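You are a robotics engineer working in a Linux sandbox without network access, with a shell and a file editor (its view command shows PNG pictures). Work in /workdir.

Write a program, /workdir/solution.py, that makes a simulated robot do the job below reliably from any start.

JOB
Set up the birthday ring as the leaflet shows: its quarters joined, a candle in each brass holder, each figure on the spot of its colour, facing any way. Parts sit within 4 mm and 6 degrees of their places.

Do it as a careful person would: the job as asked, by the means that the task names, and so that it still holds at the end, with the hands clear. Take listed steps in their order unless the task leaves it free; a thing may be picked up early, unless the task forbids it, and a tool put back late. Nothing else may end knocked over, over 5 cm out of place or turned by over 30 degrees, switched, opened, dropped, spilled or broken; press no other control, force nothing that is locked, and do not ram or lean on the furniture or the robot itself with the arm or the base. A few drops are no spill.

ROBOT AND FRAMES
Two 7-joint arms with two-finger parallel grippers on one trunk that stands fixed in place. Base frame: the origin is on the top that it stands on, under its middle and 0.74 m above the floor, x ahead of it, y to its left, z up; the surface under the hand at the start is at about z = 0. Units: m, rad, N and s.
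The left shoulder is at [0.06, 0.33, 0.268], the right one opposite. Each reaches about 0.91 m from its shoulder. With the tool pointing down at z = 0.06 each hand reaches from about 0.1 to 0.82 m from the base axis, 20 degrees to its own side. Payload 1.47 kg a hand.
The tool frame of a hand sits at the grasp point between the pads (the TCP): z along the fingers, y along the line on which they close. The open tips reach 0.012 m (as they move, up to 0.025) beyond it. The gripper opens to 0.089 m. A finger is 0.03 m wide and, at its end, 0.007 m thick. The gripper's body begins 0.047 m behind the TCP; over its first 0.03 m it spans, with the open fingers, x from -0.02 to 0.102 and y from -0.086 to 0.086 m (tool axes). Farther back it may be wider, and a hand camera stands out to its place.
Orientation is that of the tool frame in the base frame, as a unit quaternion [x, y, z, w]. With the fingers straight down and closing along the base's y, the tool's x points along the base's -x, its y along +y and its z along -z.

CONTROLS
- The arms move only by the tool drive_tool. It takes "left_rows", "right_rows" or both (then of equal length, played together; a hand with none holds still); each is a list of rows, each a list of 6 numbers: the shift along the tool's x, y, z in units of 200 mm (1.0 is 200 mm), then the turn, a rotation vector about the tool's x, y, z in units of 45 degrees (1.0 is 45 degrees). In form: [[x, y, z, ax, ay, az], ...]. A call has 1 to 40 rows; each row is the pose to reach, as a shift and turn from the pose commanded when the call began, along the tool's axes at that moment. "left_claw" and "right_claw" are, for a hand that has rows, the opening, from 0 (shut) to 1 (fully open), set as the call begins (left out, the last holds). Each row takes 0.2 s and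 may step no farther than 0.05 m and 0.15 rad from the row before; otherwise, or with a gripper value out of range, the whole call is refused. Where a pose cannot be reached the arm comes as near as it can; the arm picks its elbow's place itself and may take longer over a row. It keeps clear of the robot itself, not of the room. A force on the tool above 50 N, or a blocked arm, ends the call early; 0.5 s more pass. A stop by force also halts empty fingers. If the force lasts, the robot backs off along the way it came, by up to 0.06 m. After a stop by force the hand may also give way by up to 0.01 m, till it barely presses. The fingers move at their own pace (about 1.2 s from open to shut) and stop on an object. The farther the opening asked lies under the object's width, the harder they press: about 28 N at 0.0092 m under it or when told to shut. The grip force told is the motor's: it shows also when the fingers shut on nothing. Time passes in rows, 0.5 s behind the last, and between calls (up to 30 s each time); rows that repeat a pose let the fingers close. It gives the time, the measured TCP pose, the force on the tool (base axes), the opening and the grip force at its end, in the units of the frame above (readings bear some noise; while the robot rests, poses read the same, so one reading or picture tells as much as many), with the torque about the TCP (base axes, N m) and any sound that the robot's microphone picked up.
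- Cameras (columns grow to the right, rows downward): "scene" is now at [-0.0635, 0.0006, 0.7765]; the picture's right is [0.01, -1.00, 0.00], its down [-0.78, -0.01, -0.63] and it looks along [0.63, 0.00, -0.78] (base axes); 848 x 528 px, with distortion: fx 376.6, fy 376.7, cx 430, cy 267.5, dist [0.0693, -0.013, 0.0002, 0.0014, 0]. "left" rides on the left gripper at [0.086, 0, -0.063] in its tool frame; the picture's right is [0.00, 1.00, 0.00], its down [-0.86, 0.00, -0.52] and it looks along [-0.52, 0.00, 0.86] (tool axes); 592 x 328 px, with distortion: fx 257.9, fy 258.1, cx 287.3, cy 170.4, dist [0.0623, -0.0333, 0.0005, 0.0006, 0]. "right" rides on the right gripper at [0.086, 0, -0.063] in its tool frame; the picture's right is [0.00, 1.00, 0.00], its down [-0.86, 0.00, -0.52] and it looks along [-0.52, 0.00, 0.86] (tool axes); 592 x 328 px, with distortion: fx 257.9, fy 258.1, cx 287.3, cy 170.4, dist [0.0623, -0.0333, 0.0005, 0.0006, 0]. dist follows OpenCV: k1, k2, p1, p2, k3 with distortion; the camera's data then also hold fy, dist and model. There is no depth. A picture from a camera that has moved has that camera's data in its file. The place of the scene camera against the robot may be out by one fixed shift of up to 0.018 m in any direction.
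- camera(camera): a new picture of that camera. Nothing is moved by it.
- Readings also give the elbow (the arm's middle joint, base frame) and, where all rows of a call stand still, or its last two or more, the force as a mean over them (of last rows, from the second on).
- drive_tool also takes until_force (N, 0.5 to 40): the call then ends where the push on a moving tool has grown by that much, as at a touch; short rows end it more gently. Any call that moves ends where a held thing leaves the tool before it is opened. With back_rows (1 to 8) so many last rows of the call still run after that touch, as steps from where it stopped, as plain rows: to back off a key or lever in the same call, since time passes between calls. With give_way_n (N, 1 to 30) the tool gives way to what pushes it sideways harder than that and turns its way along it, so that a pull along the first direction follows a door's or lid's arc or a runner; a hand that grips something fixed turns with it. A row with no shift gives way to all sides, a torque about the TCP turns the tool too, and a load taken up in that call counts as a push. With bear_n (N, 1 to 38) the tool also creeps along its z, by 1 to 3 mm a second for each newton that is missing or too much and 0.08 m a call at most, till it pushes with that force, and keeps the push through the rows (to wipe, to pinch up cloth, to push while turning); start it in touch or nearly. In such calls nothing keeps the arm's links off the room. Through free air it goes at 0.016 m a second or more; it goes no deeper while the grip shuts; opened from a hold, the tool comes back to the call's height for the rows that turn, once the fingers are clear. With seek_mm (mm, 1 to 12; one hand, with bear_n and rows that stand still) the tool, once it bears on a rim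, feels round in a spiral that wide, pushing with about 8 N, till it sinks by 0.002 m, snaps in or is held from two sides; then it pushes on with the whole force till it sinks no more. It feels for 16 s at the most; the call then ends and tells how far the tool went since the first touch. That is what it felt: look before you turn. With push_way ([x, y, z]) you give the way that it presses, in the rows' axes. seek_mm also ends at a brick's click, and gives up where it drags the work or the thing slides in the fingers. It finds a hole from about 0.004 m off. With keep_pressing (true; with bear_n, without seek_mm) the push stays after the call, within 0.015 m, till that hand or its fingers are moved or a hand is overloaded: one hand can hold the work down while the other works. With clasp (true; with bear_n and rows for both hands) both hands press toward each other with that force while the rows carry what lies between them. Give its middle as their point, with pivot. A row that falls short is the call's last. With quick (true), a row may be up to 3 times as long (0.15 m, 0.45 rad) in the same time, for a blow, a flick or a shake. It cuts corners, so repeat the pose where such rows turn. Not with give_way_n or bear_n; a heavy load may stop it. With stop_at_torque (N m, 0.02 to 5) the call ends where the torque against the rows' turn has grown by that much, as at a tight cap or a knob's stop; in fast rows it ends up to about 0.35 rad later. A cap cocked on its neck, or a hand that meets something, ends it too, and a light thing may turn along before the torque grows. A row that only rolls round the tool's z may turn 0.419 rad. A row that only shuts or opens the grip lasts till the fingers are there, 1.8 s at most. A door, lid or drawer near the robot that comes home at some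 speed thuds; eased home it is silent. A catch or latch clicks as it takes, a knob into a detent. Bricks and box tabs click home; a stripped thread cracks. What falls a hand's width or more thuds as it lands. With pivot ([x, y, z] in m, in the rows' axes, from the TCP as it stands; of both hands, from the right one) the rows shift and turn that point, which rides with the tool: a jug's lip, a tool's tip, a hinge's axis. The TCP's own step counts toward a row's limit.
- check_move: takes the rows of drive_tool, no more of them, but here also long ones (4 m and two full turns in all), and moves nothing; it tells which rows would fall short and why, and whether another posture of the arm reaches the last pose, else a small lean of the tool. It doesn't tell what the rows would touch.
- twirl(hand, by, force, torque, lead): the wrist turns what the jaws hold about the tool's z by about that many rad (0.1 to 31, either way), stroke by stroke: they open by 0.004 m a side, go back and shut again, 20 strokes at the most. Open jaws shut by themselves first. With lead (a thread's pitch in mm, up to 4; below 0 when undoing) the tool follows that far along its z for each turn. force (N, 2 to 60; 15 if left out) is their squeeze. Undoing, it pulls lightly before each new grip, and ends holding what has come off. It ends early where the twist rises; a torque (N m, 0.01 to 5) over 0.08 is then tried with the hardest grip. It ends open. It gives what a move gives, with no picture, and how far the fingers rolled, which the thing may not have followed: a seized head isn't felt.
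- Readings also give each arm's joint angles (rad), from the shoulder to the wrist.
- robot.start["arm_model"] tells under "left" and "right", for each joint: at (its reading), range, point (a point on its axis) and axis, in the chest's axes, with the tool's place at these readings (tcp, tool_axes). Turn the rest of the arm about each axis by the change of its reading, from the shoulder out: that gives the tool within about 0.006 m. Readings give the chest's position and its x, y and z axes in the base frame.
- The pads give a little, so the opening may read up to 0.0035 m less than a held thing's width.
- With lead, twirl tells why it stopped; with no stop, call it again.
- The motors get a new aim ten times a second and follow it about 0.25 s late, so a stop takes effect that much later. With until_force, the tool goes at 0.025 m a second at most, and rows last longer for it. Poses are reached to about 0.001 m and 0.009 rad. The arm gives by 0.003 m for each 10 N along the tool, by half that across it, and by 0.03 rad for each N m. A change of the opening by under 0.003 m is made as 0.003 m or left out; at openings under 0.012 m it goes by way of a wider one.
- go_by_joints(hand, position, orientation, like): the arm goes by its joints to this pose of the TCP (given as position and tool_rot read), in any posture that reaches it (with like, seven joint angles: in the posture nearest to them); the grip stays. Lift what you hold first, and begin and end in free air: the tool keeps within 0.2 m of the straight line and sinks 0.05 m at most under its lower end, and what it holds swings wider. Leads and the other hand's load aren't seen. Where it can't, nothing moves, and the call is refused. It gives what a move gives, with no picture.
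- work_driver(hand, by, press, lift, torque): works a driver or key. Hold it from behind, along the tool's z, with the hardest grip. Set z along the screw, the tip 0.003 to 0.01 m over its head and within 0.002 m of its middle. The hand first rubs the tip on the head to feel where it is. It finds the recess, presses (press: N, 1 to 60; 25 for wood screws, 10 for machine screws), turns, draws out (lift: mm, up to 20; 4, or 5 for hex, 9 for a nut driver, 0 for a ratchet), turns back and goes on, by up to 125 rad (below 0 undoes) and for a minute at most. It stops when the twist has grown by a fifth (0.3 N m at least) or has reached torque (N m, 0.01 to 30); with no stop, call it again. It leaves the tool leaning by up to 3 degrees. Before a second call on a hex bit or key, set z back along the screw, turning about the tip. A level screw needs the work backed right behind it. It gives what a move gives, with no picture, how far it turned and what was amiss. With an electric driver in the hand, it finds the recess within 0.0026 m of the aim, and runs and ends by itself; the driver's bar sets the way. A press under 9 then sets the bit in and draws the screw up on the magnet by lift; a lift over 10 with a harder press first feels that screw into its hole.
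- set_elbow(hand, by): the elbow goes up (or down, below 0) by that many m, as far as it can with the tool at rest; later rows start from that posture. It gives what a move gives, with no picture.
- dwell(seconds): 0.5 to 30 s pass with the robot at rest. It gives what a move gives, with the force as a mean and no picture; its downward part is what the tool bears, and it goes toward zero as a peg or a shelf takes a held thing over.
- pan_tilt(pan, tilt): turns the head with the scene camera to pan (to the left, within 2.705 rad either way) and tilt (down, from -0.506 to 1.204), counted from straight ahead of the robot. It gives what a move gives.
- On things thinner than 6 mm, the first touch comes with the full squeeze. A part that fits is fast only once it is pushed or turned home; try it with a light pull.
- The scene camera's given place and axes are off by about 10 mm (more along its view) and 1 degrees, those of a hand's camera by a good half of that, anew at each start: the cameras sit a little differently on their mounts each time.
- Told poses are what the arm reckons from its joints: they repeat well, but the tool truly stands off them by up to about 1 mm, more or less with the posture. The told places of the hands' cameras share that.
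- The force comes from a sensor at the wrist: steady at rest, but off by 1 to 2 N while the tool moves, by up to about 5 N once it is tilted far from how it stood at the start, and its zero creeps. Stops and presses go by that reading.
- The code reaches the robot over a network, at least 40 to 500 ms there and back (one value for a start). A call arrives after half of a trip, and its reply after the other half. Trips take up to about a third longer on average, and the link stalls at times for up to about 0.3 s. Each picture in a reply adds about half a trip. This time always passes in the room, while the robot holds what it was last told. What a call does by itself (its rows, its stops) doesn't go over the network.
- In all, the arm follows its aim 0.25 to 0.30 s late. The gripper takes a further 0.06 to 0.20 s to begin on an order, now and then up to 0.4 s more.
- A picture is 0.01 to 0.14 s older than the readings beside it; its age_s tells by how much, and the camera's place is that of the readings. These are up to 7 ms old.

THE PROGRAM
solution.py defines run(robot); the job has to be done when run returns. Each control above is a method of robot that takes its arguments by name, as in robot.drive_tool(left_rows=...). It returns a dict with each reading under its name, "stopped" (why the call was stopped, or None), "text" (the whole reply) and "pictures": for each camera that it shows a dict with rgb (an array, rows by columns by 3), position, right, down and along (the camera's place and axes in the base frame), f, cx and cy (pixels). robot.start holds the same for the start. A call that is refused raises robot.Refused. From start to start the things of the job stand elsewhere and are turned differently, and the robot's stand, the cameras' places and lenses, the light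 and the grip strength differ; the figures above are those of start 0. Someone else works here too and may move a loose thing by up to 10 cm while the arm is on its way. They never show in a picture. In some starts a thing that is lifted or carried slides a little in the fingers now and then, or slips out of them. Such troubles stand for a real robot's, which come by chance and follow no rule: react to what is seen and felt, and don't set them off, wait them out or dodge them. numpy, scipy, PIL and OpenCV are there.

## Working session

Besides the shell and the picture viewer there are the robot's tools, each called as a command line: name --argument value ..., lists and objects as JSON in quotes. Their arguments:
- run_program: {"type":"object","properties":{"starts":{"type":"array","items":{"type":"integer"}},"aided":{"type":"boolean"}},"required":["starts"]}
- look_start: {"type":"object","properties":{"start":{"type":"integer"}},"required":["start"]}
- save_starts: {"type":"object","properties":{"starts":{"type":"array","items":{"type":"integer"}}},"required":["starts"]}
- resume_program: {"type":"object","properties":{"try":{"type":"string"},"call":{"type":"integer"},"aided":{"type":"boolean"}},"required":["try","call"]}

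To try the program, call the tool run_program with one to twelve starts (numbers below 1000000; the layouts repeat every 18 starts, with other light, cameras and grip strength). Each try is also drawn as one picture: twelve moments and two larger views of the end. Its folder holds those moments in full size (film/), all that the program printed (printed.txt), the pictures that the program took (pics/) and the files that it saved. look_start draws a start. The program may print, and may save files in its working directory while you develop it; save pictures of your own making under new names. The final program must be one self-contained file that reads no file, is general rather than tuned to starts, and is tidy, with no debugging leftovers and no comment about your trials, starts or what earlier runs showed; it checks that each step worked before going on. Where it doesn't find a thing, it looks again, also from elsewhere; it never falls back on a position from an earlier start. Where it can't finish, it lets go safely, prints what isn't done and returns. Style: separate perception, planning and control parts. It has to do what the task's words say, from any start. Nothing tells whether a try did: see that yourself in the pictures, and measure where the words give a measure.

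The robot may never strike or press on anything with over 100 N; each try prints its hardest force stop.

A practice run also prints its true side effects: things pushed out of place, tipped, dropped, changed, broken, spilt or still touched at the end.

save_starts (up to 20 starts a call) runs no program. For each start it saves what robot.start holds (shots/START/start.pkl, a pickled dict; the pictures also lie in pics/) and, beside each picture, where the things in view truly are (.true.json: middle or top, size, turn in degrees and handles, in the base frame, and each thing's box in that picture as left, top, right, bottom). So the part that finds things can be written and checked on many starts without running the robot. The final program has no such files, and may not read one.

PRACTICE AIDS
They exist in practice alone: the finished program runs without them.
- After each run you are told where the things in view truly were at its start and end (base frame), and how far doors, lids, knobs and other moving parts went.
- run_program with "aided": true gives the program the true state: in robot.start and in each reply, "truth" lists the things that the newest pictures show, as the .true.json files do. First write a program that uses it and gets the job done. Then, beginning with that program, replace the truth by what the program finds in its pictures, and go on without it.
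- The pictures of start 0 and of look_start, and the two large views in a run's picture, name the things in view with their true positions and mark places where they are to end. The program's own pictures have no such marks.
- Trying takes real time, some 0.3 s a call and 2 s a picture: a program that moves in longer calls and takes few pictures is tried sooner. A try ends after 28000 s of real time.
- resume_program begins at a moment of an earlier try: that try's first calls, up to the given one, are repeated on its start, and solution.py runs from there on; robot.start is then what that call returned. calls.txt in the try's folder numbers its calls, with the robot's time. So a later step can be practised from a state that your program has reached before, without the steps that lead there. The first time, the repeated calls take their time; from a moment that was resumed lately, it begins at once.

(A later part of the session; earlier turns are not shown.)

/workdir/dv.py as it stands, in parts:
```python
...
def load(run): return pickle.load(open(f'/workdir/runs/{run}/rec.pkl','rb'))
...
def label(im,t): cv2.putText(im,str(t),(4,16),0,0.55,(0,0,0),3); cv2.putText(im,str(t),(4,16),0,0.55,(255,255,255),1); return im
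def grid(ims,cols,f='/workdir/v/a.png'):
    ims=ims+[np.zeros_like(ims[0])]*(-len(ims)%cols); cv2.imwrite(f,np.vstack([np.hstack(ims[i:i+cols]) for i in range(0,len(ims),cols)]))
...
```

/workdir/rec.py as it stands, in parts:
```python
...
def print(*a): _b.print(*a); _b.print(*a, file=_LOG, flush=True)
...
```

```bash
cd /workdir && cat t31.py && cat dv.py && ls runs | tail -8 && ls runs/016*52*/ runs/016*52*/film | head -50 && ls shots | tr '\n' ' '
```

```text
from dv import *
S=[(s,pickle.load(open(f'shots/{s}/start.pkl','rb'))) for s in [*range(18),*range(900,939),52]]
for run in glob.glob('runs/01[346]*'):
    s=int(run.split('start')[1])
    if s!=52: S.append((s,load(run[5:])[0][2]))
for s,st in sorted(S,key=lambda x:(x[0]%18,x[0])):
    l,r=np.array(st['left_position']),np.array(st['right_position'])
    odd=l[1]>0.47 or abs(r[1])>0.2 or l[0]<0.3 or l[1]<0.2
    if odd: print(s%18,s,l,np.round(st['left_joint angles'],2),st['left_elbow'],r)
A=np.array([st['right_position'] for s,st in S]); print(len(S),A.min(0),A.max(0))
A=np.array([st['left_position'] for s,st in S]); print(A.min(0),A.max(0))
print(np.array([st['right_joint angles'] for s,st in S]).min(0),np.array([st['right_joint angles'] for s,st in S]).max(0))
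names={}
for f in glob.glob('shots/*/pics/*.true.json'):
    for t in json.load(open(f))['things']:
        if not any(n in t['name'] for n in NAMES): names.setdefault(t['name'],t)
print(list(names.values())[:8])
ims=[label(cv2.resize(cv2.imread(f'shots/{s}/pics/000_scene.png')[:,:480],None,fx=.55,fy=.55),s) for s in range(900,918)]
grid(ims,6)
"""development helpers"""
import pickle, glob, json, time, sys
from scipy.spatial.distance import cdist
from core import *
import core
from mont import mont
np.set_printoptions(precision=4,suppress=True,linewidth=200)
def toolpose(r,h): return pose(r[h+'_position'],Rotation.from_quat(r[h+'_tool_rot']).as_matrix())
def views_of(log,cams=None):
    cams=cams or {'left':Camera(),'right':Camera()}
    return [View(p,cams[h],toolpose(r,h),r[h+'_finger_gap']) for h,r,p in log],cams
def bgr(v): return np.clip(v.rgb[:,:,::-1],0,255).astype(np.uint8).copy()
def overlay(v,items,s=2,occl=True,crop=None):
    im=cv2.resize(bgr(v),None,fx=s,fy=s,interpolation=cv2.INTER_CUBIC)
    for k,(sh,T) in enumerate(items):
        o=visible_outline(v,sh,T,[it for j,it in enumerate(items) if j!=k] if occl else [])
        if len(o.points):
            for u in v.project(apply(T,o.points))[0]:
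                cv2.circle(im,tuple(((u+.5)*s*16-8).astype(int)),10,(255,255,0),-1,cv2.LINE_AA,4)
    if crop is not None:
        u=((v.project(crop[0])[0]+.5)*s).astype(int); r=crop[1]
        im=cv2.getRectSubPix(im,(2*r,2*r),(float(u[0]),float(u[1])))
    return im
def labels(v,items):
    H,W=v.valid.shape
    uu,vv=np.meshgrid(np.arange(W),np.arange(H))
    d=np.stack([(uu-v.centre[0])/v.focal[0],(vv-v.centre[1])/v.focal[1],np.ones((H,W))],-1)@v.T[:3,:3].T
    dep=np.full((H,W),np.inf); lab=np.full((H,W),-1); own=np.full((H,W),-1)
    for k,(sh,T) in enumerate([*items,v.fingers]):
        m=v.cover(sh,T,1)
        if not m.any(): continue
        dd=d[m]@T[:3,:3]; o=apply(inverse(T),v.T[:3,3])
        z,ma=map(np.concatenate,zip(*[sh.cast(o,dd[i:i+8000]) for i in range(0,len(dd),8000)]))
        b=z<dep[m]; idx=tuple(a[b] for a in np.nonzero(m)); dep[idx]=z[b]; lab[idx]=ma[b]; own[idx]=k
    return lab,own,d
def gmm(X,k,it=25,seed=0):
    from scipy.cluster.vq import kmeans2
    rng=np.random.default_rng(seed); X=X[rng.permutation(len(X))[:30000]].astype(float)
    l=kmeans2(X*[1,1,.4],k,minit='++',seed=seed)[1] if k>1 else np.zeros(len(X),int)
    R=np.eye(k)[l]; U=np.ones_like(R)
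    for _ in range(it):
        out=[];P=[];Us=[]
        for j in range(k):
            w=R[:,j]*U[:,j]; m=w@X/w.sum(); C=((X-m).T*w)@(X-m)/R[:,j].sum()+np.diag([.018,.018,.06])**2
            Lc=np.linalg.cholesky(C); d=(((X-m)@np.linalg.inv(Lc).T)**2).sum(1)
            P.append(R[:,j].mean()*(1+d/10)**-6.5/np.prod(np.diag(Lc))); Us.append(13/(10+d)); out.append((m,Lc,R[:,j].mean()))
        P=np.array(P).T; R=P/P.sum(1,keepdims=True); U=np.array(Us).T
    return out
def write_colours(S,K):
    lines=[]
    for name in MATERIALS:
        if name not in S: continue
        X=np.concatenate(S[name])
        for m,Lc,w in gmm(X,K.get(name,1)):
            print(name,len(X),round(w,2),m)
            if w>0.04: lines.append(f'    ("{name}", {tuple(int(round(a*1000)) for a in m)}, {tuple(int(round(a*1000)) for a in Lc[np.tril_indices(3)])}),')
    open('/workdir/src/c_colours.py','w').write('''
# =============================================================================
# Perception: colours and views
# =============================================================================

# The materials' colours as clusters of colour_features, in thousandths: the
# mean, and the lower triangle of the covariance's Cholesky root.
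COLOURS = (
'''+'\n'.join(lines)+'\n)\n')
def load(run): return pickle.load(open(f'/workdir/runs/{run}/rec.pkl','rb'))
def calls(run,lo=0,hi=10000,side=None):
    for i,(n,kw,r) in enumerate(load(run)):
        if not lo<=i<hi or n in('start','camera'): continue
        if isinstance(r,str): print(i,n,'REFUSED',r); continue
        h='left' if 'left_rows' in kw or kw.get('hand')=='left' else 'right'
        if side and h!=side: continue
        T=toolpose(r,h); az,le=azimuth_and_lean(T); t=r['text']; extra=[l for l in t.split('\n') if not l.split(':')[0].startswith(('time','left','right','chest','head'))]
        print(i,f"{r['time_s']:.0f}s",h[0],len(kw.get(h+'_rows',[])),T[:3,3],round(az/DEG),(le[:2]/DEG).round(),np.round(r[h+'_joint angles'],2),r[h+'_finger_gap'],r[h+'_ft_force'],{k:(round(v,3) if isinstance(v,float) else v) for k,v in kw.items() if 'rows' not in k} or '',' '.join(extra))
def rec_views(run):
    cams={'left':Camera(),'right':Camera()}; V=[]; last=None
    for i,(n,kw,r) in enumerate(load(run)):
        if isinstance(r,str): continue
        if n=='camera':
            h=kw['camera']
            if h!='scene': v=View(r['pictures'][h],cams[h],toolpose(last,h),last[h+'_finger_gap']); v.side=h; v.index=i; V.append(v)
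        else: last=r
    return V,cams
RUNS={s:(f'007_start{s}' if s<9 and s!=7 else f'008_start{s}') for s in range(18)}
NAMES={'blue ring':'blue','green ring':'green','yellow ring':'yellow','red ring':'red','holder':'holder','beeswax':'candle','four':'four','boat':'boat','fish':'fish','lighthouse':'lighthouse','star':'star','heart':'heart','tree':'tree','house':'house'}
def truth(s):
    out={}
    for f in glob.glob(f'/workdir/shots/{s}/pics/*.true.json'):
        for t in json.load(open(f))['things']:
            k=[v for n,v in NAMES.items() if n in t['name']]
            if k: out[(k[0],tuple(t['centre']))]=t
    return [(k[0],t) for k,t in out.items()]
def centre(kind,T):
    return apply(T,np.array([0.097,0,0.01]) if kind in QUARTERS else np.array([0,0,shape_of(kind).middle[2]]))
def cal_views(s):
    V,cams=rec_views(RUNS[s]); C=pickle.load(open('/workdir/cals.pkl','rb'))
    for h in cams: cams[h].correction=C[s,h][0]; cams[h].offset=C[s,h][2]
    return V
def ortho(V,z,x0,x1,y0,y1,res,how='median'):
    xs=np.arange(x1,x0,-res); ys=np.arange(y1,y0,-res); X,Y=np.meshgrid(xs,ys,indexing='ij'); P=np.stack([X,Y,np.full(X.shape,z)],-1); A=[]
    for v in V:
        uv=v.project(P)[0].astype(np.float32); im=cv2.remap(v.rgb,uv[...,0],uv[...,1],cv2.INTER_LINEAR)
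        ok=(v.valid&~v.cover(*v.fingers,4))[v.pixels(P)]; im[~ok]=np.nan; A.append(im)
    import warnings; warnings.simplefilter('ignore')
    return np.nan_to_num(np.nanmedian(np.array(A),0))[:,:,::-1].clip(0,255).astype(np.uint8).copy()
BGR={'red':(40,40,200),'green':(40,140,40),'blue':(200,90,40),'yellow':(30,200,230),'orange':(30,130,240),'pink':(170,130,240),'purple':(170,70,130),'white':(245,245,245),'brass':(40,130,160),'wax':(60,180,220),'brown':(40,70,110),'wood':(120,160,200),'board':(170,205,225),'table':(150,185,150),'floor':(90,90,90),'black':(30,30,30),'hole':(60,60,60),'bore':(20,70,90)}
def topview(items,res=0.0016,box_=(0.2,0.8,-0.46,0.5),label=''):
    x0,x1,y0,y1=box_; im=np.full((int((x1-x0)/res),int((y1-y0)/res),3),110,np.uint8); sol=[]
    for sh,T in items:
        for c,m in zip(sh.solid_corners,sh.materials):
            p=apply(T,c); sol.append((p[:,2].max(),p,MATERIALS[m]))
    for z,p,m in sorted(sol,key=lambda a:a[0]):
        uv=np.c_[(y1-p[:,1])/res,(x1-p[:,0])/res]; h=cv2.convexHull((uv*16).astype(np.int32))
        cv2.fillConvexPoly(im,h,BGR[m],cv2.LINE_AA,4)
    cv2.putText(im,label,(im.shape[1]//2,20),0,0.7,(0,0,0),2)
    return im
def gt_scene(s,name='gt'):
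    L=pickle.load(open(f'/workdir/v/{name}{s}.pkl','rb')); sc=Scene()
    for p,row in zip([*sc.furniture.values(),*sc.parts],L):
        assert p.kind==row[0],(p.kind,row[0]); p.T=row[1]
    return sc
from pv import picmap
def pic_views(run,start,gaps=lambda c:0.0888):
    st=pickle.load(open(f'/workdir/shots/{start}/start.pkl','rb')); cams={'left':Camera(),'right':Camera()}; V={}
    mount={h:inverse(toolpose(st,h))@View(st['pictures'][h],Camera(),toolpose(st,h),0.08).told for h in cams}
    class L(dict):
        def __missing__(s,c):
            f=s.M[c]; h=f.split('_')[-1][:-4]; p=json.load(open(f[:-3]+'json')); p['rgb']=cv2.imread(f)[:,:,::-1]
            T=pose(p['position'],Rotation.from_matrix(np.array([p['right'],p['down'],p['along']]).T).as_matrix())
            v=View(p,cams[h],T@inverse(mount[h]),gaps(c)); v.side=h; v.index=c; s[c]=v; return v
    V=L(); V.M=picmap(run)
    t=[t for k,t in truth(start) if k=='blue'][0]; yaw=(t['yaw']+90)*DEG
    T0=pose(np.array(t['centre'])-polar(0.097,yaw)-0.01*UP,rot_z(yaw)); cs=sorted(V.M)[:27]
    for h,orb in (('right',cs[2:8]),('left',cs[14:20])):
        b=calibrate([V[c] for c in orb],shape_of('blue'),T0)
        m=[V[c] for c in cs if V[c].side==h and agreement([V[c]],shape_of('blue'),b)>0.3]
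        b=calibrate(m,shape_of('blue'),b); print(h,len(m),cams[h].offset*1000,cams[h].correction[:3,3]*1000,rotation_vector(cams[h].correction[:3,:3])/DEG,apply(b,shape_of('blue').middle))
    return V
class Run:
    """views of a recorded run with its calibration, and scenes from its snapshots"""
    def __init__(s,run):
        s.run=run; s.log=load(run); s.snaps=pickle.load(open(f'/workdir/runs/{run}/snaps.pkl','rb')); s.M=picmap(run); s.cams={}; s.cache={}
        for h,row in zip(('left','right'),s.snaps[0]['arms']):
            c=s.cams[h]=Camera(); _,_,c.correction,c.offset,c.gain,m=row; c.mounts=[m]*300
    def last(s,c):
        while s.log[c][0]=='camera' or isinstance(s.log[c][2],str): c-=1
        return s.log[c][2]
    def pics(s,lo=0,hi=99999): return [c for c,l in enumerate(s.log) if l and l[0]=='camera' and lo<=c<=hi]
    def __getitem__(s,c):
        if c not in s.cache:
            h=s.log[c][1]['camera']; p=dict(s.log[c][2]['pictures'][h]); p['rgb']=cv2.imread(s.M[c])[:,:,::-1]; r=s.last(c)
            v=View(p,s.cams[h],toolpose(r,h),r[h+'_finger_gap']); v.side=h; v.index=c; s.cache[c]=v
        return s.cache[c]
    def scene(s,c,after=False):
        sn=[x for x in s.snaps if x['call']>=c][0] if after else [x for x in s.snaps if x['call']<=c][-1]; sc=Scene()
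        for t,row in zip((*sc.furniture.values(),*sc.parts),sn['things']): t.T,t.placed=row
        sc.site=sn['site']; return sc
def label(im,t): cv2.putText(im,str(t),(4,16),0,0.55,(0,0,0),3); cv2.putText(im,str(t),(4,16),0,0.55,(255,255,255),1); return im
def grid(ims,cols,f='/workdir/v/a.png'):
    ims=ims+[np.zeros_like(ims[0])]*(-len(ims)%cols); cv2.imwrite(f,np.vstack([np.hstack(ims[i:i+cols]) for i in range(0,len(ims),cols)]))
def episodes(run):
    """(R, scene, part, held pose from the look before the grip, held views)"""
    import re
    R=Run(run); L=open(f'/workdir/runs/{run}/printed.txt').read().split('\n'); M=[(int(m[1]),m[2]) for l in L if (m:=re.match(r'\[(\d+)\] MOVE (\w+)',l))]+[(99999,'')]
    H=[int(m[1]) for l in L if (m:=re.match(r'\[(\d+)\] +held',l))]
    for (a,kind),(b,_) in zip(M,M[1:]):
        cs=[c for c in H if a<c<=b]
        if not cs: continue
        sc=R.scene(a); v=R[cs[0]]; p=min(sc.of_kind(kind),key=lambda p:9 if p.T is None else np.linalg.norm(p.middle-v.tool[:3,3]))
        sc.refit(p,[R[R.pics(a+1,b)[0]]],True)
        if p.T is None: continue
        held=inverse(v.tool)@p.T
        if kind not in QUARTERS:
            held[1,3]=0
            if p.shape.sidedness and abs(held[1,1])>0.9: held=turned(held,swing(held[:3,1],np.array([0,np.sign(held[1,1]),0])),held[:3,3])
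        yield R,sc,p,held,cs
014_start27
014_start30
014_start34
014_start40
014_start46
015_start25
016_start38
016_start52
runs/016_start52/:
calls.txt
film
film.png
log.txt
pics
printed.txt
rec.pkl
snaps.pkl
solution.py

runs/016_start52/film:
00_0s.png
01_46s.png
02_95s.png
03_278s.png
04_439s.png
05_681s.png
06_942s.png
07_1165s.png
08_1433s.png
09_1993s.png
10_2511s.png
11_3078s.png
0 1 10 11 12 13 14 15 16 17 2 3 4 5 52 6 7 8 9 900 901 902 903 904 905 906 907 908 909 910 911 912 913 914 915 916 917 918 919 920 921 922 923 924 925 926 927 928 929 930 931 932 933 934 935 936 937 938 
```

```bash
cd /workdir && cat > t32.py <<'E'
from dv import *
ims=[]
for s in (52,915):
    a=cv2.imread(f'shots/{s}/pics/000_scene.png'); b=cv2.imread(f'shots/{s}/pics/000_left.png')
    b=cv2.resize(b,(848,470))
    ims.append(label(np.vstack([a,b]),s))
grid(ims,2)
E
python t32.py
```

```text
(no output)
```

View /workdir/v/a.png

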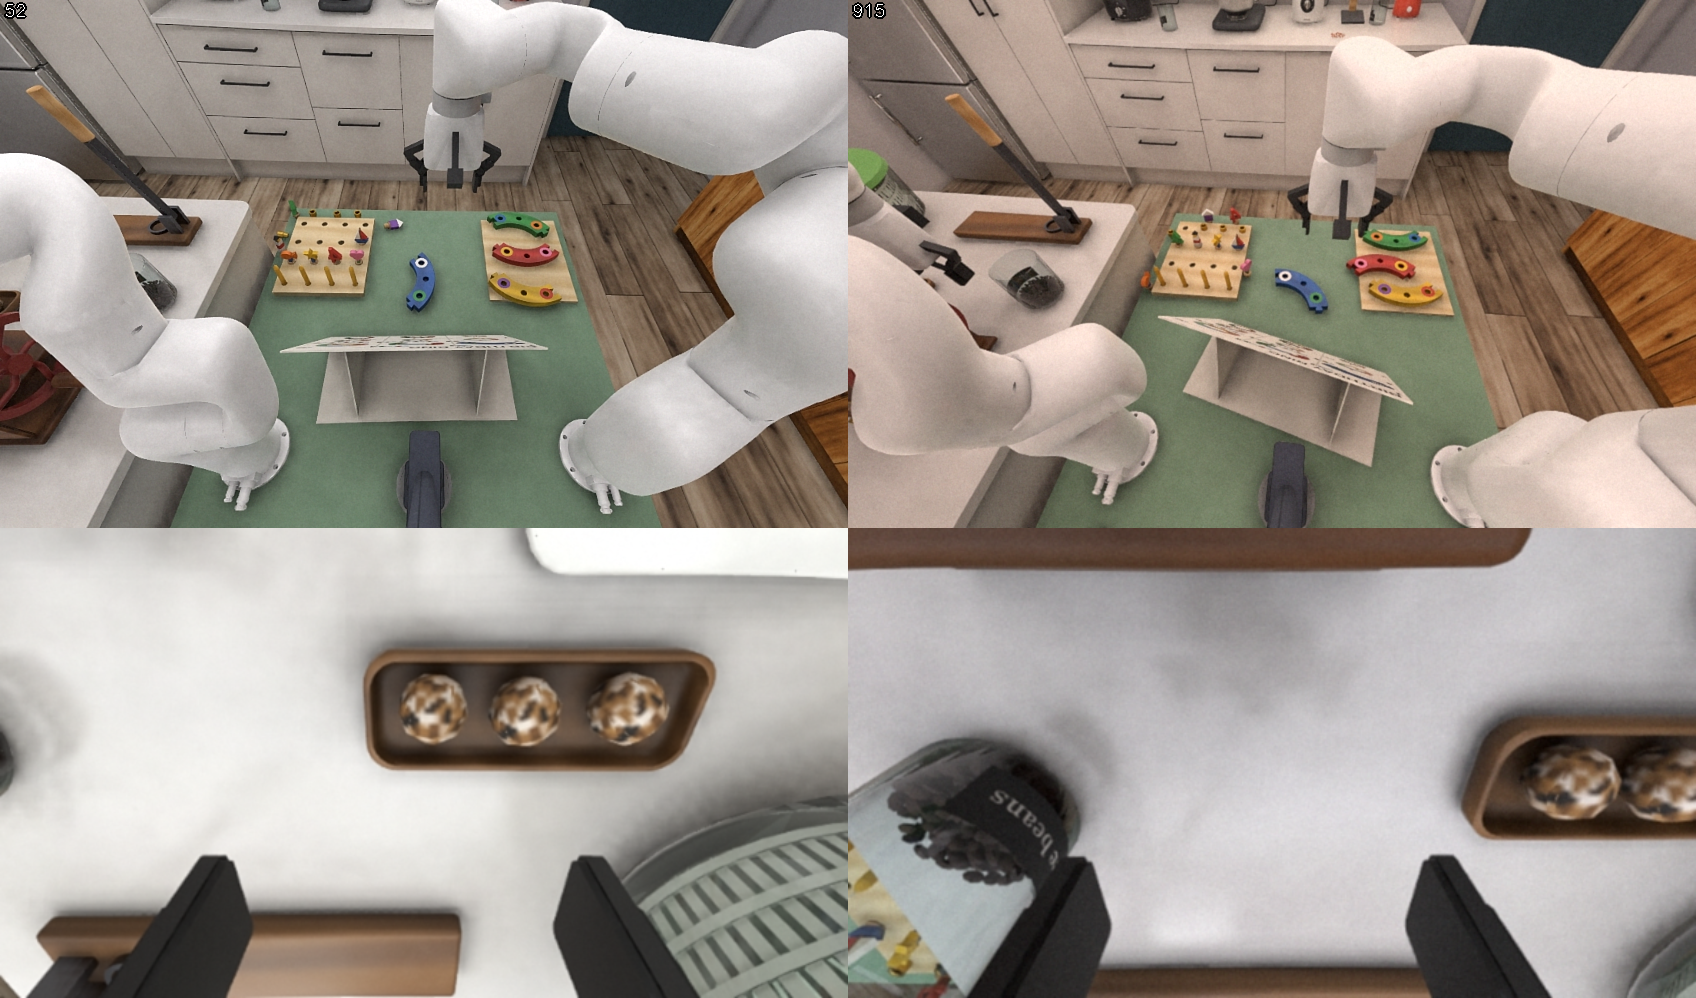

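View /workdir/runs/016_start52/film/00_0s.png

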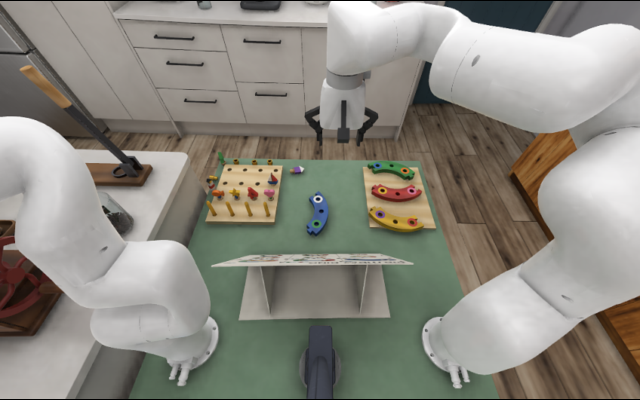

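```bash
cd /workdir && head -60 runs/016_start38/log.txt | cut -c1-220; python - <<'E'
from dv import *
L=load('016_start38')
for i,(n,kw,r) in enumerate(L):
    if n=='drive_tool' and kw.get('right_claw',kw.get('left_claw'))==0:
        h='right' if 'right_claw' in kw else 'left'
        print(i,h,r[h+'_finger_gap'],r[h+'_grip_force'],r[h+'_position'],r[h+'_ft_force'])
E
```

```text
[2]     sweep l 1/2 5.2s [ 0.19 -0.38 -0.    2.15  0.    1.37  0.19] (0.4 0.3 0.3)(-0.1 -0.2 0.0) 
[4]     sweep l 1/1 3.1s [-0.18 -0.32 -0.    2.1   0.    1.36 -0.18] (0.1 -0.9 -0.2)(0.0 -0.1 0.0) 
[7]     sweep r 1/2 14.7s [ 0.52  0.34 -0.01  1.46  0.01  1.35  0.5 ] (0.4 0.0 0.2)(0.1 0.1 0.1) 
[9]     sweep r 1/1 2.8s [ 0.63  0.4   0.04  1.83 -0.02  0.92  0.67] (0.2 0.6 -0.3)(0.0 0.1 0.2) 
[11]     sweep r 1/1 3.5s [ 0.89  0.48 -0.02  1.63 -0.35  1.17  2.08] (0.1 -0.3 0.4)(-0.1 -0.0 -0.1) 
[13]     sweep r 1/1 2.3s [ 0.67  0.38 -0.01  1.82  0.    0.94  2.4 ] (-0.5 0.0 0.0)(0.2 -0.0 0.2) 
[16]     sweep r 1/2 6.0s [ 0.41  0.3   0.02  1.92  0.47  0.95 -0.19] (0.3 0.0 0.2)(-0.1 0.1 -0.3) 
[18]     sweep r 1/1 2.5s [ 0.76  0.64  0.02  1.32 -0.17  1.4  -0.58] (0.1 0.2 -0.0)(-0.1 -0.0 0.3) 
[20]     sweep r 1/1 2.9s [ 0.63  0.36  0.04  1.79 -0.02  1.   -1.5 ] (-0.1 0.0 -0.2)(-0.0 0.2 -0.0) 
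[22]     sweep r 1/1 2.6s [ 0.4   0.36  0.02  1.68 -0.01  1.1  -1.15] (0.3 0.1 0.5)(0.0 0.0 -0.2) 
[24]     sweep r 1/1 3.7s [ 0.46  0.74 -0.04  1.09  0.02  1.32  0.43] (0.4 0.4 -0.6)(-0.1 0.2 0.0) 
[26]     sweep r 1/1 2.4s [ 0.1   0.56 -0.01  1.39  0.01  1.2   0.09] (-0.6 -0.6 0.2)(0.1 0.0 0.0) 
[28]     sweep r 1/1 3.6s [ 0.03  0.14 -0.03  1.99  0.    1.01  1.57] (-0.1 -0.1 -0.3)(-0.1 -0.1 0.1) 
[30]     sweep r 1/1 3.8s [-0.09 -0.1  -0.11  1.95 -0.01  1.29 -0.19] (-0.2 0.0 0.3)(0.2 -0.1 -0.2) 
[33]     sweep l 1/2 46.9s [ 0.45  0.29  0.02  1.58 -0.01  1.27  0.47] (-0.7 -2.4 -0.3)(0.1 0.0 -0.2) 
[35]     sweep l 1/1 3.2s [ 0.61  0.29  0.02  1.98 -0.01  0.87  0.63] (-0.1 0.1 0.5)(0.0 -0.1 0.0) 
[37]     sweep l 1/1 3.7s [ 0.89  0.36 -0.05  1.82 -0.36  1.1   2.08] (0.2 0.6 0.8)(0.1 -0.2 0.1) 
[39]     sweep l 1/1 3.1s [ 0.63  0.28 -0.    1.97  0.    0.9   2.38] (-0.6 -0.8 0.3)(-0.1 -0.1 0.1) 
[42]     sweep l 1/2 6.1s [ 0.3   0.22  0.08  2.03  0.46  0.94 -0.26] (-0.3 -0.5 0.3)(-0.2 0.1 -0.2) 
[44]     sweep l 1/1 3.4s [ 0.73  0.49  0.02  1.55 -0.18  1.31 -0.59] (0.2 0.6 0.5)(-0.1 -0.2 -0.0) 
[46]     sweep l 1/1 3.8s [ 0.59  0.25  0.04  1.94 -0.01  0.95 -1.54] (0.3 0.5 -0.3)(0.2 -0.0 0.2) 
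[48]     sweep l 1/1 2.7s [ 0.45 -0.02 -0.09  2.18  0.    0.98 -1.21] (-0.1 0.7 -0.3)(-0.1 0.1 -0.1) 
[50]     sweep l 1/1 2.8s [ 0.27  0.48 -0.    1.51  0.    1.16 -1.31] (0.5 -0.1 0.2)(-0.1 0.1 -0.1) 
[52]     sweep l 1/1 3.8s [ 0.36  0.73 -0.01  1.1   0.01  1.31  0.35] (0.1 -0.3 0.2)(-0.1 0.2 -0.1) 
[54]     sweep l 1/1 2.3s [ 0.05  0.55 -0.    1.4   0.    1.19  0.05] (-0.7 0.3 0.1)(-0.1 0.0 0.1) 
[56]     sweep l 1/1 3.5s [-0.03  0.46 -0.    1.5   0.    1.18  1.54] (0.2 0.2 0.5)(-0.0 -0.2 0.2) 
[58]     sweep l 1/1 2.7s [-0.03 -0.07 -0.01  2.2  -0.    1.    1.53] (-0.2 0.4 -0.3)(-0.0 -0.2 0.2) 
[60]     sweep l 1/1 3.2s [ 0.02 -0.04  0.1   2.2   0.    0.98  2.73] (0.5 -0.7 0.1)(0.1 0.1 -0.1) 
[61] FIND 17 views 23s leaflet:0.68
[61] MOVE house l c6.5 (g2.4 p0.3 r0.0) w37 [0.496 0.088 0.027] az60 lean46 -> [0.63  0.083 0.046] az-120 lean50 tilt0 t=100
[63]     sweep l 1/2 30.6s [ 0.86  0.41 -0.05  1.94 -0.8   1.21  2.31] (-0.2 1.4 0.2)(0.1 0.1 0.1) 
[65]     refit house (0.0 -0.0 0.2)(-1.4 0.4 -0.1) 0.85
[67]     refit house (0.1 0.3 0.0)(1.5 1.0 0.0) 0.83
[71]     held (-0.1 0.4 0.6)(1.7 0.1 -1.1) 0.76
[74]     sweep l 1/2 6.2s [ 0.73  0.72 -0.06  1.44 -0.86  1.31 -1.03] (0.1 0.1 0.1)(0.1 -0.0 -0.0) 
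[76]     held (-0.6 -0.6 -0.2)(3.2 0.5 -2.0) 0.66
[78]     held (-0.1 -0.0 -0.1)(0.4 0.1 -0.0) 0.63
[80]     lower 0.4 of 0 gap 0.038 off (-0.6 -0.1)
[83]     refit house (1.5 -0.7 0.1)(-0.0 0.2 -0.9) 0.86
[83] MOVE blue l c0.4 (g0.0 p0.0 r0.0) w50 [0.49  0.01  0.027] az10 lean0 -> [ 0.599 -0.002  0.027] az90 lean0 FINAL t=173
[85]     sweep l 1/2 5.8s [ 0.65  0.34 -0.01  1.93  0.    0.87  0.82] (-0.3 0.1 -0.0)(-0.1 -0.2 0.1) 
[87]     refit blue (-0.2 0.0 -0.2)(0.1 -0.1 0.0) 0.96
[89]     refit blue (-0.1 -0.0 -0.0)(0.0 0.1 -0.0) 0.95
[93]     held (-0.5 0.6 -0.4)(-0.6 -0.4 0.2) 0.89
[94]     !! stopped in row 2 (left hand): the held thing left the tool; the commanded pose is now the measured one
Trouble: the blue slipped out of the fingers.
[95]     sweep l 1/1 2.7s [ 0.65  0.28 -0.03  1.92  0.01  0.94  2.09] (0.3 0.5 0.3)(-0.0 -0.2 0.0) 
[98]     sweep l 1/1 3.4s [ 0.57  0.28  0.06  1.92 -0.02  0.94  0.71] (0.4 -0.4 -0.4)(-0.1 -0.0 -0.1) 
[100]     sweep l 1/1 3.6s [ 0.62  0.28  0.    1.92  0.    0.94 -0.7 ] (-0.0 0.5 0.6)(-0.1 0.1 -0.0) 
[102]     sweep l 1/1 3.4s [ 0.6   0.28  0.03  1.92 -0.01  0.94 -2.09] (0.3 0.1 0.3)(-0.0 0.1 0.0) 
[103] FIND 4 views 1s blue:0.94@[0.487 0.025 0.01 ]/0
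[103] MOVE blue l c0.5 (g0.0 p0.0 r0.0) w50 [0.489 0.013 0.027] az-174 lean0 -> [ 0.599 -0.002  0.027] az-90 lean0 FINAL t=211
[104]     sweep l 1/1 3.4s [ 0.62  0.33  0.02  1.94 -0.01  0.87 -2.4 ] (0.5 -0.4 -0.1)(0.1 -0.1 -0.3) 
[106]     refit blue (0.3 0.0 -0.7)(-0.0 0.3 -0.1) 0.95
[108]     refit blue (0.1 0.2 0.1)(0.0 -0.1 0.0) 0.92
[112]     held (-0.1 -0.0 -0.3)(-0.1 -0.5 0.5) 0.89
[113]     !! stopped in row 3 (left hand): the held thing left the tool; the commanded pose is now the measured one
Trouble: the blue slipped out of the fingers.
[114]     sweep l 1/1 1.6s [ 0.61  0.26  0.01  1.95 -0.    0.93 -2.09] (-0.5 0.2 0.1)(-0.1 -0.0 0.1) 
[117]     sweep l 1/1 3.4s [ 0.66  0.26 -0.05  1.94  0.02  0.93 -0.71] (-0.0 -0.1 0.2)(0.0 0.0 -0.1) 
70 left 0.0389 28.4 [0.4979, 0.0878, 0.0282] [0.7, -0.9, 0.9]
92 left 0.0513 27.2 [0.4904, 0.0092, 0.0256] [0.0, -0.2, 0.1]
111 left 0.0513 27.1 [0.4884, 0.0129, 0.0257] [-0.1, 0.5, 0.4]
130 left 0.0508 26.9 [0.468, 0.0182, 0.0256] [-0.8, 0.7, 0.7]
150 left 0.0508 27.3 [0.5176, 0.0168, 0.0254] [-0.4, 0.5, 0.6]
175 right 0.0513 27.0 [0.5261, -0.3111, 0.0346] [0.7, -0.3, 0.5]
194 right 0.0513 27.3 [0.6641, -0.2232, 0.0359] [0.5, -0.3, 1.1]
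212 right 0.0513 27.4 [0.435, -0.283, 0.0349] [0.8, -0.3, 0.0]
234 left 0.0207 28.2 [0.7167, 0.3399, 0.0408] [-0.1, -0.2, 0.0]
251 left 0.0207 27.9 [0.6595, 0.1951, 0.047] [0.1, 0.1, -0.4]
268 left 0.0207 27.6 [0.6611, 0.2567, 0.0455] [0.0, 0.2, 0.3]
287 left 0.0207 28.0 [0.662, 0.3195, 0.0468] [-0.1, 0.0, 0.1]
305 left 0.012 28.5 [0.5877, 0.259, 0.0611] [-0.1, -0.1, 0.0]
322 left 0.012 27.5 [0.5848, 0.1961, 0.0612] [0.0, -0.2, -0.1]
341 left 0.0115 27.8 [0.6787, 0.4167, 0.055] [0.2, -0.2, 0.4]
359 left 0.0115 27.9 [0.7091, 0.2552, 0.054] [0.1, -0.1, 0.0]
376 left 0.0115 27.4 [0.6427, 0.0975, 0.055] [-0.1, -0.1, -0.1]
394 left 0.0115 27.9 [0.5118, 0.2595, 0.0616] [0.4, -0.1, 0.0]
412 left 0.0115 27.9 [0.5105, 0.1979, 0.0613] [0.0, -0.1, 0.1]
429 left 0.0115 27.4 [0.514, 0.3819, 0.0604] [0.4, -0.2, -0.4]
448 left 0.012 27.9 [0.4371, 0.199, 0.0702] [0.0, 0.1, 0.3]
467 left 0.012 28.5 [0.4369, 0.2609, 0.0695] [-0.2, -0.2, -0.1]
484 left 0.0115 28.0 [0.4397, 0.3864, 0.0701] [0.0, 0.0, 0.1]
503 left 0.012 27.9 [0.439, 0.3223, 0.0706] [-0.2, -0.2, 0.3]
```

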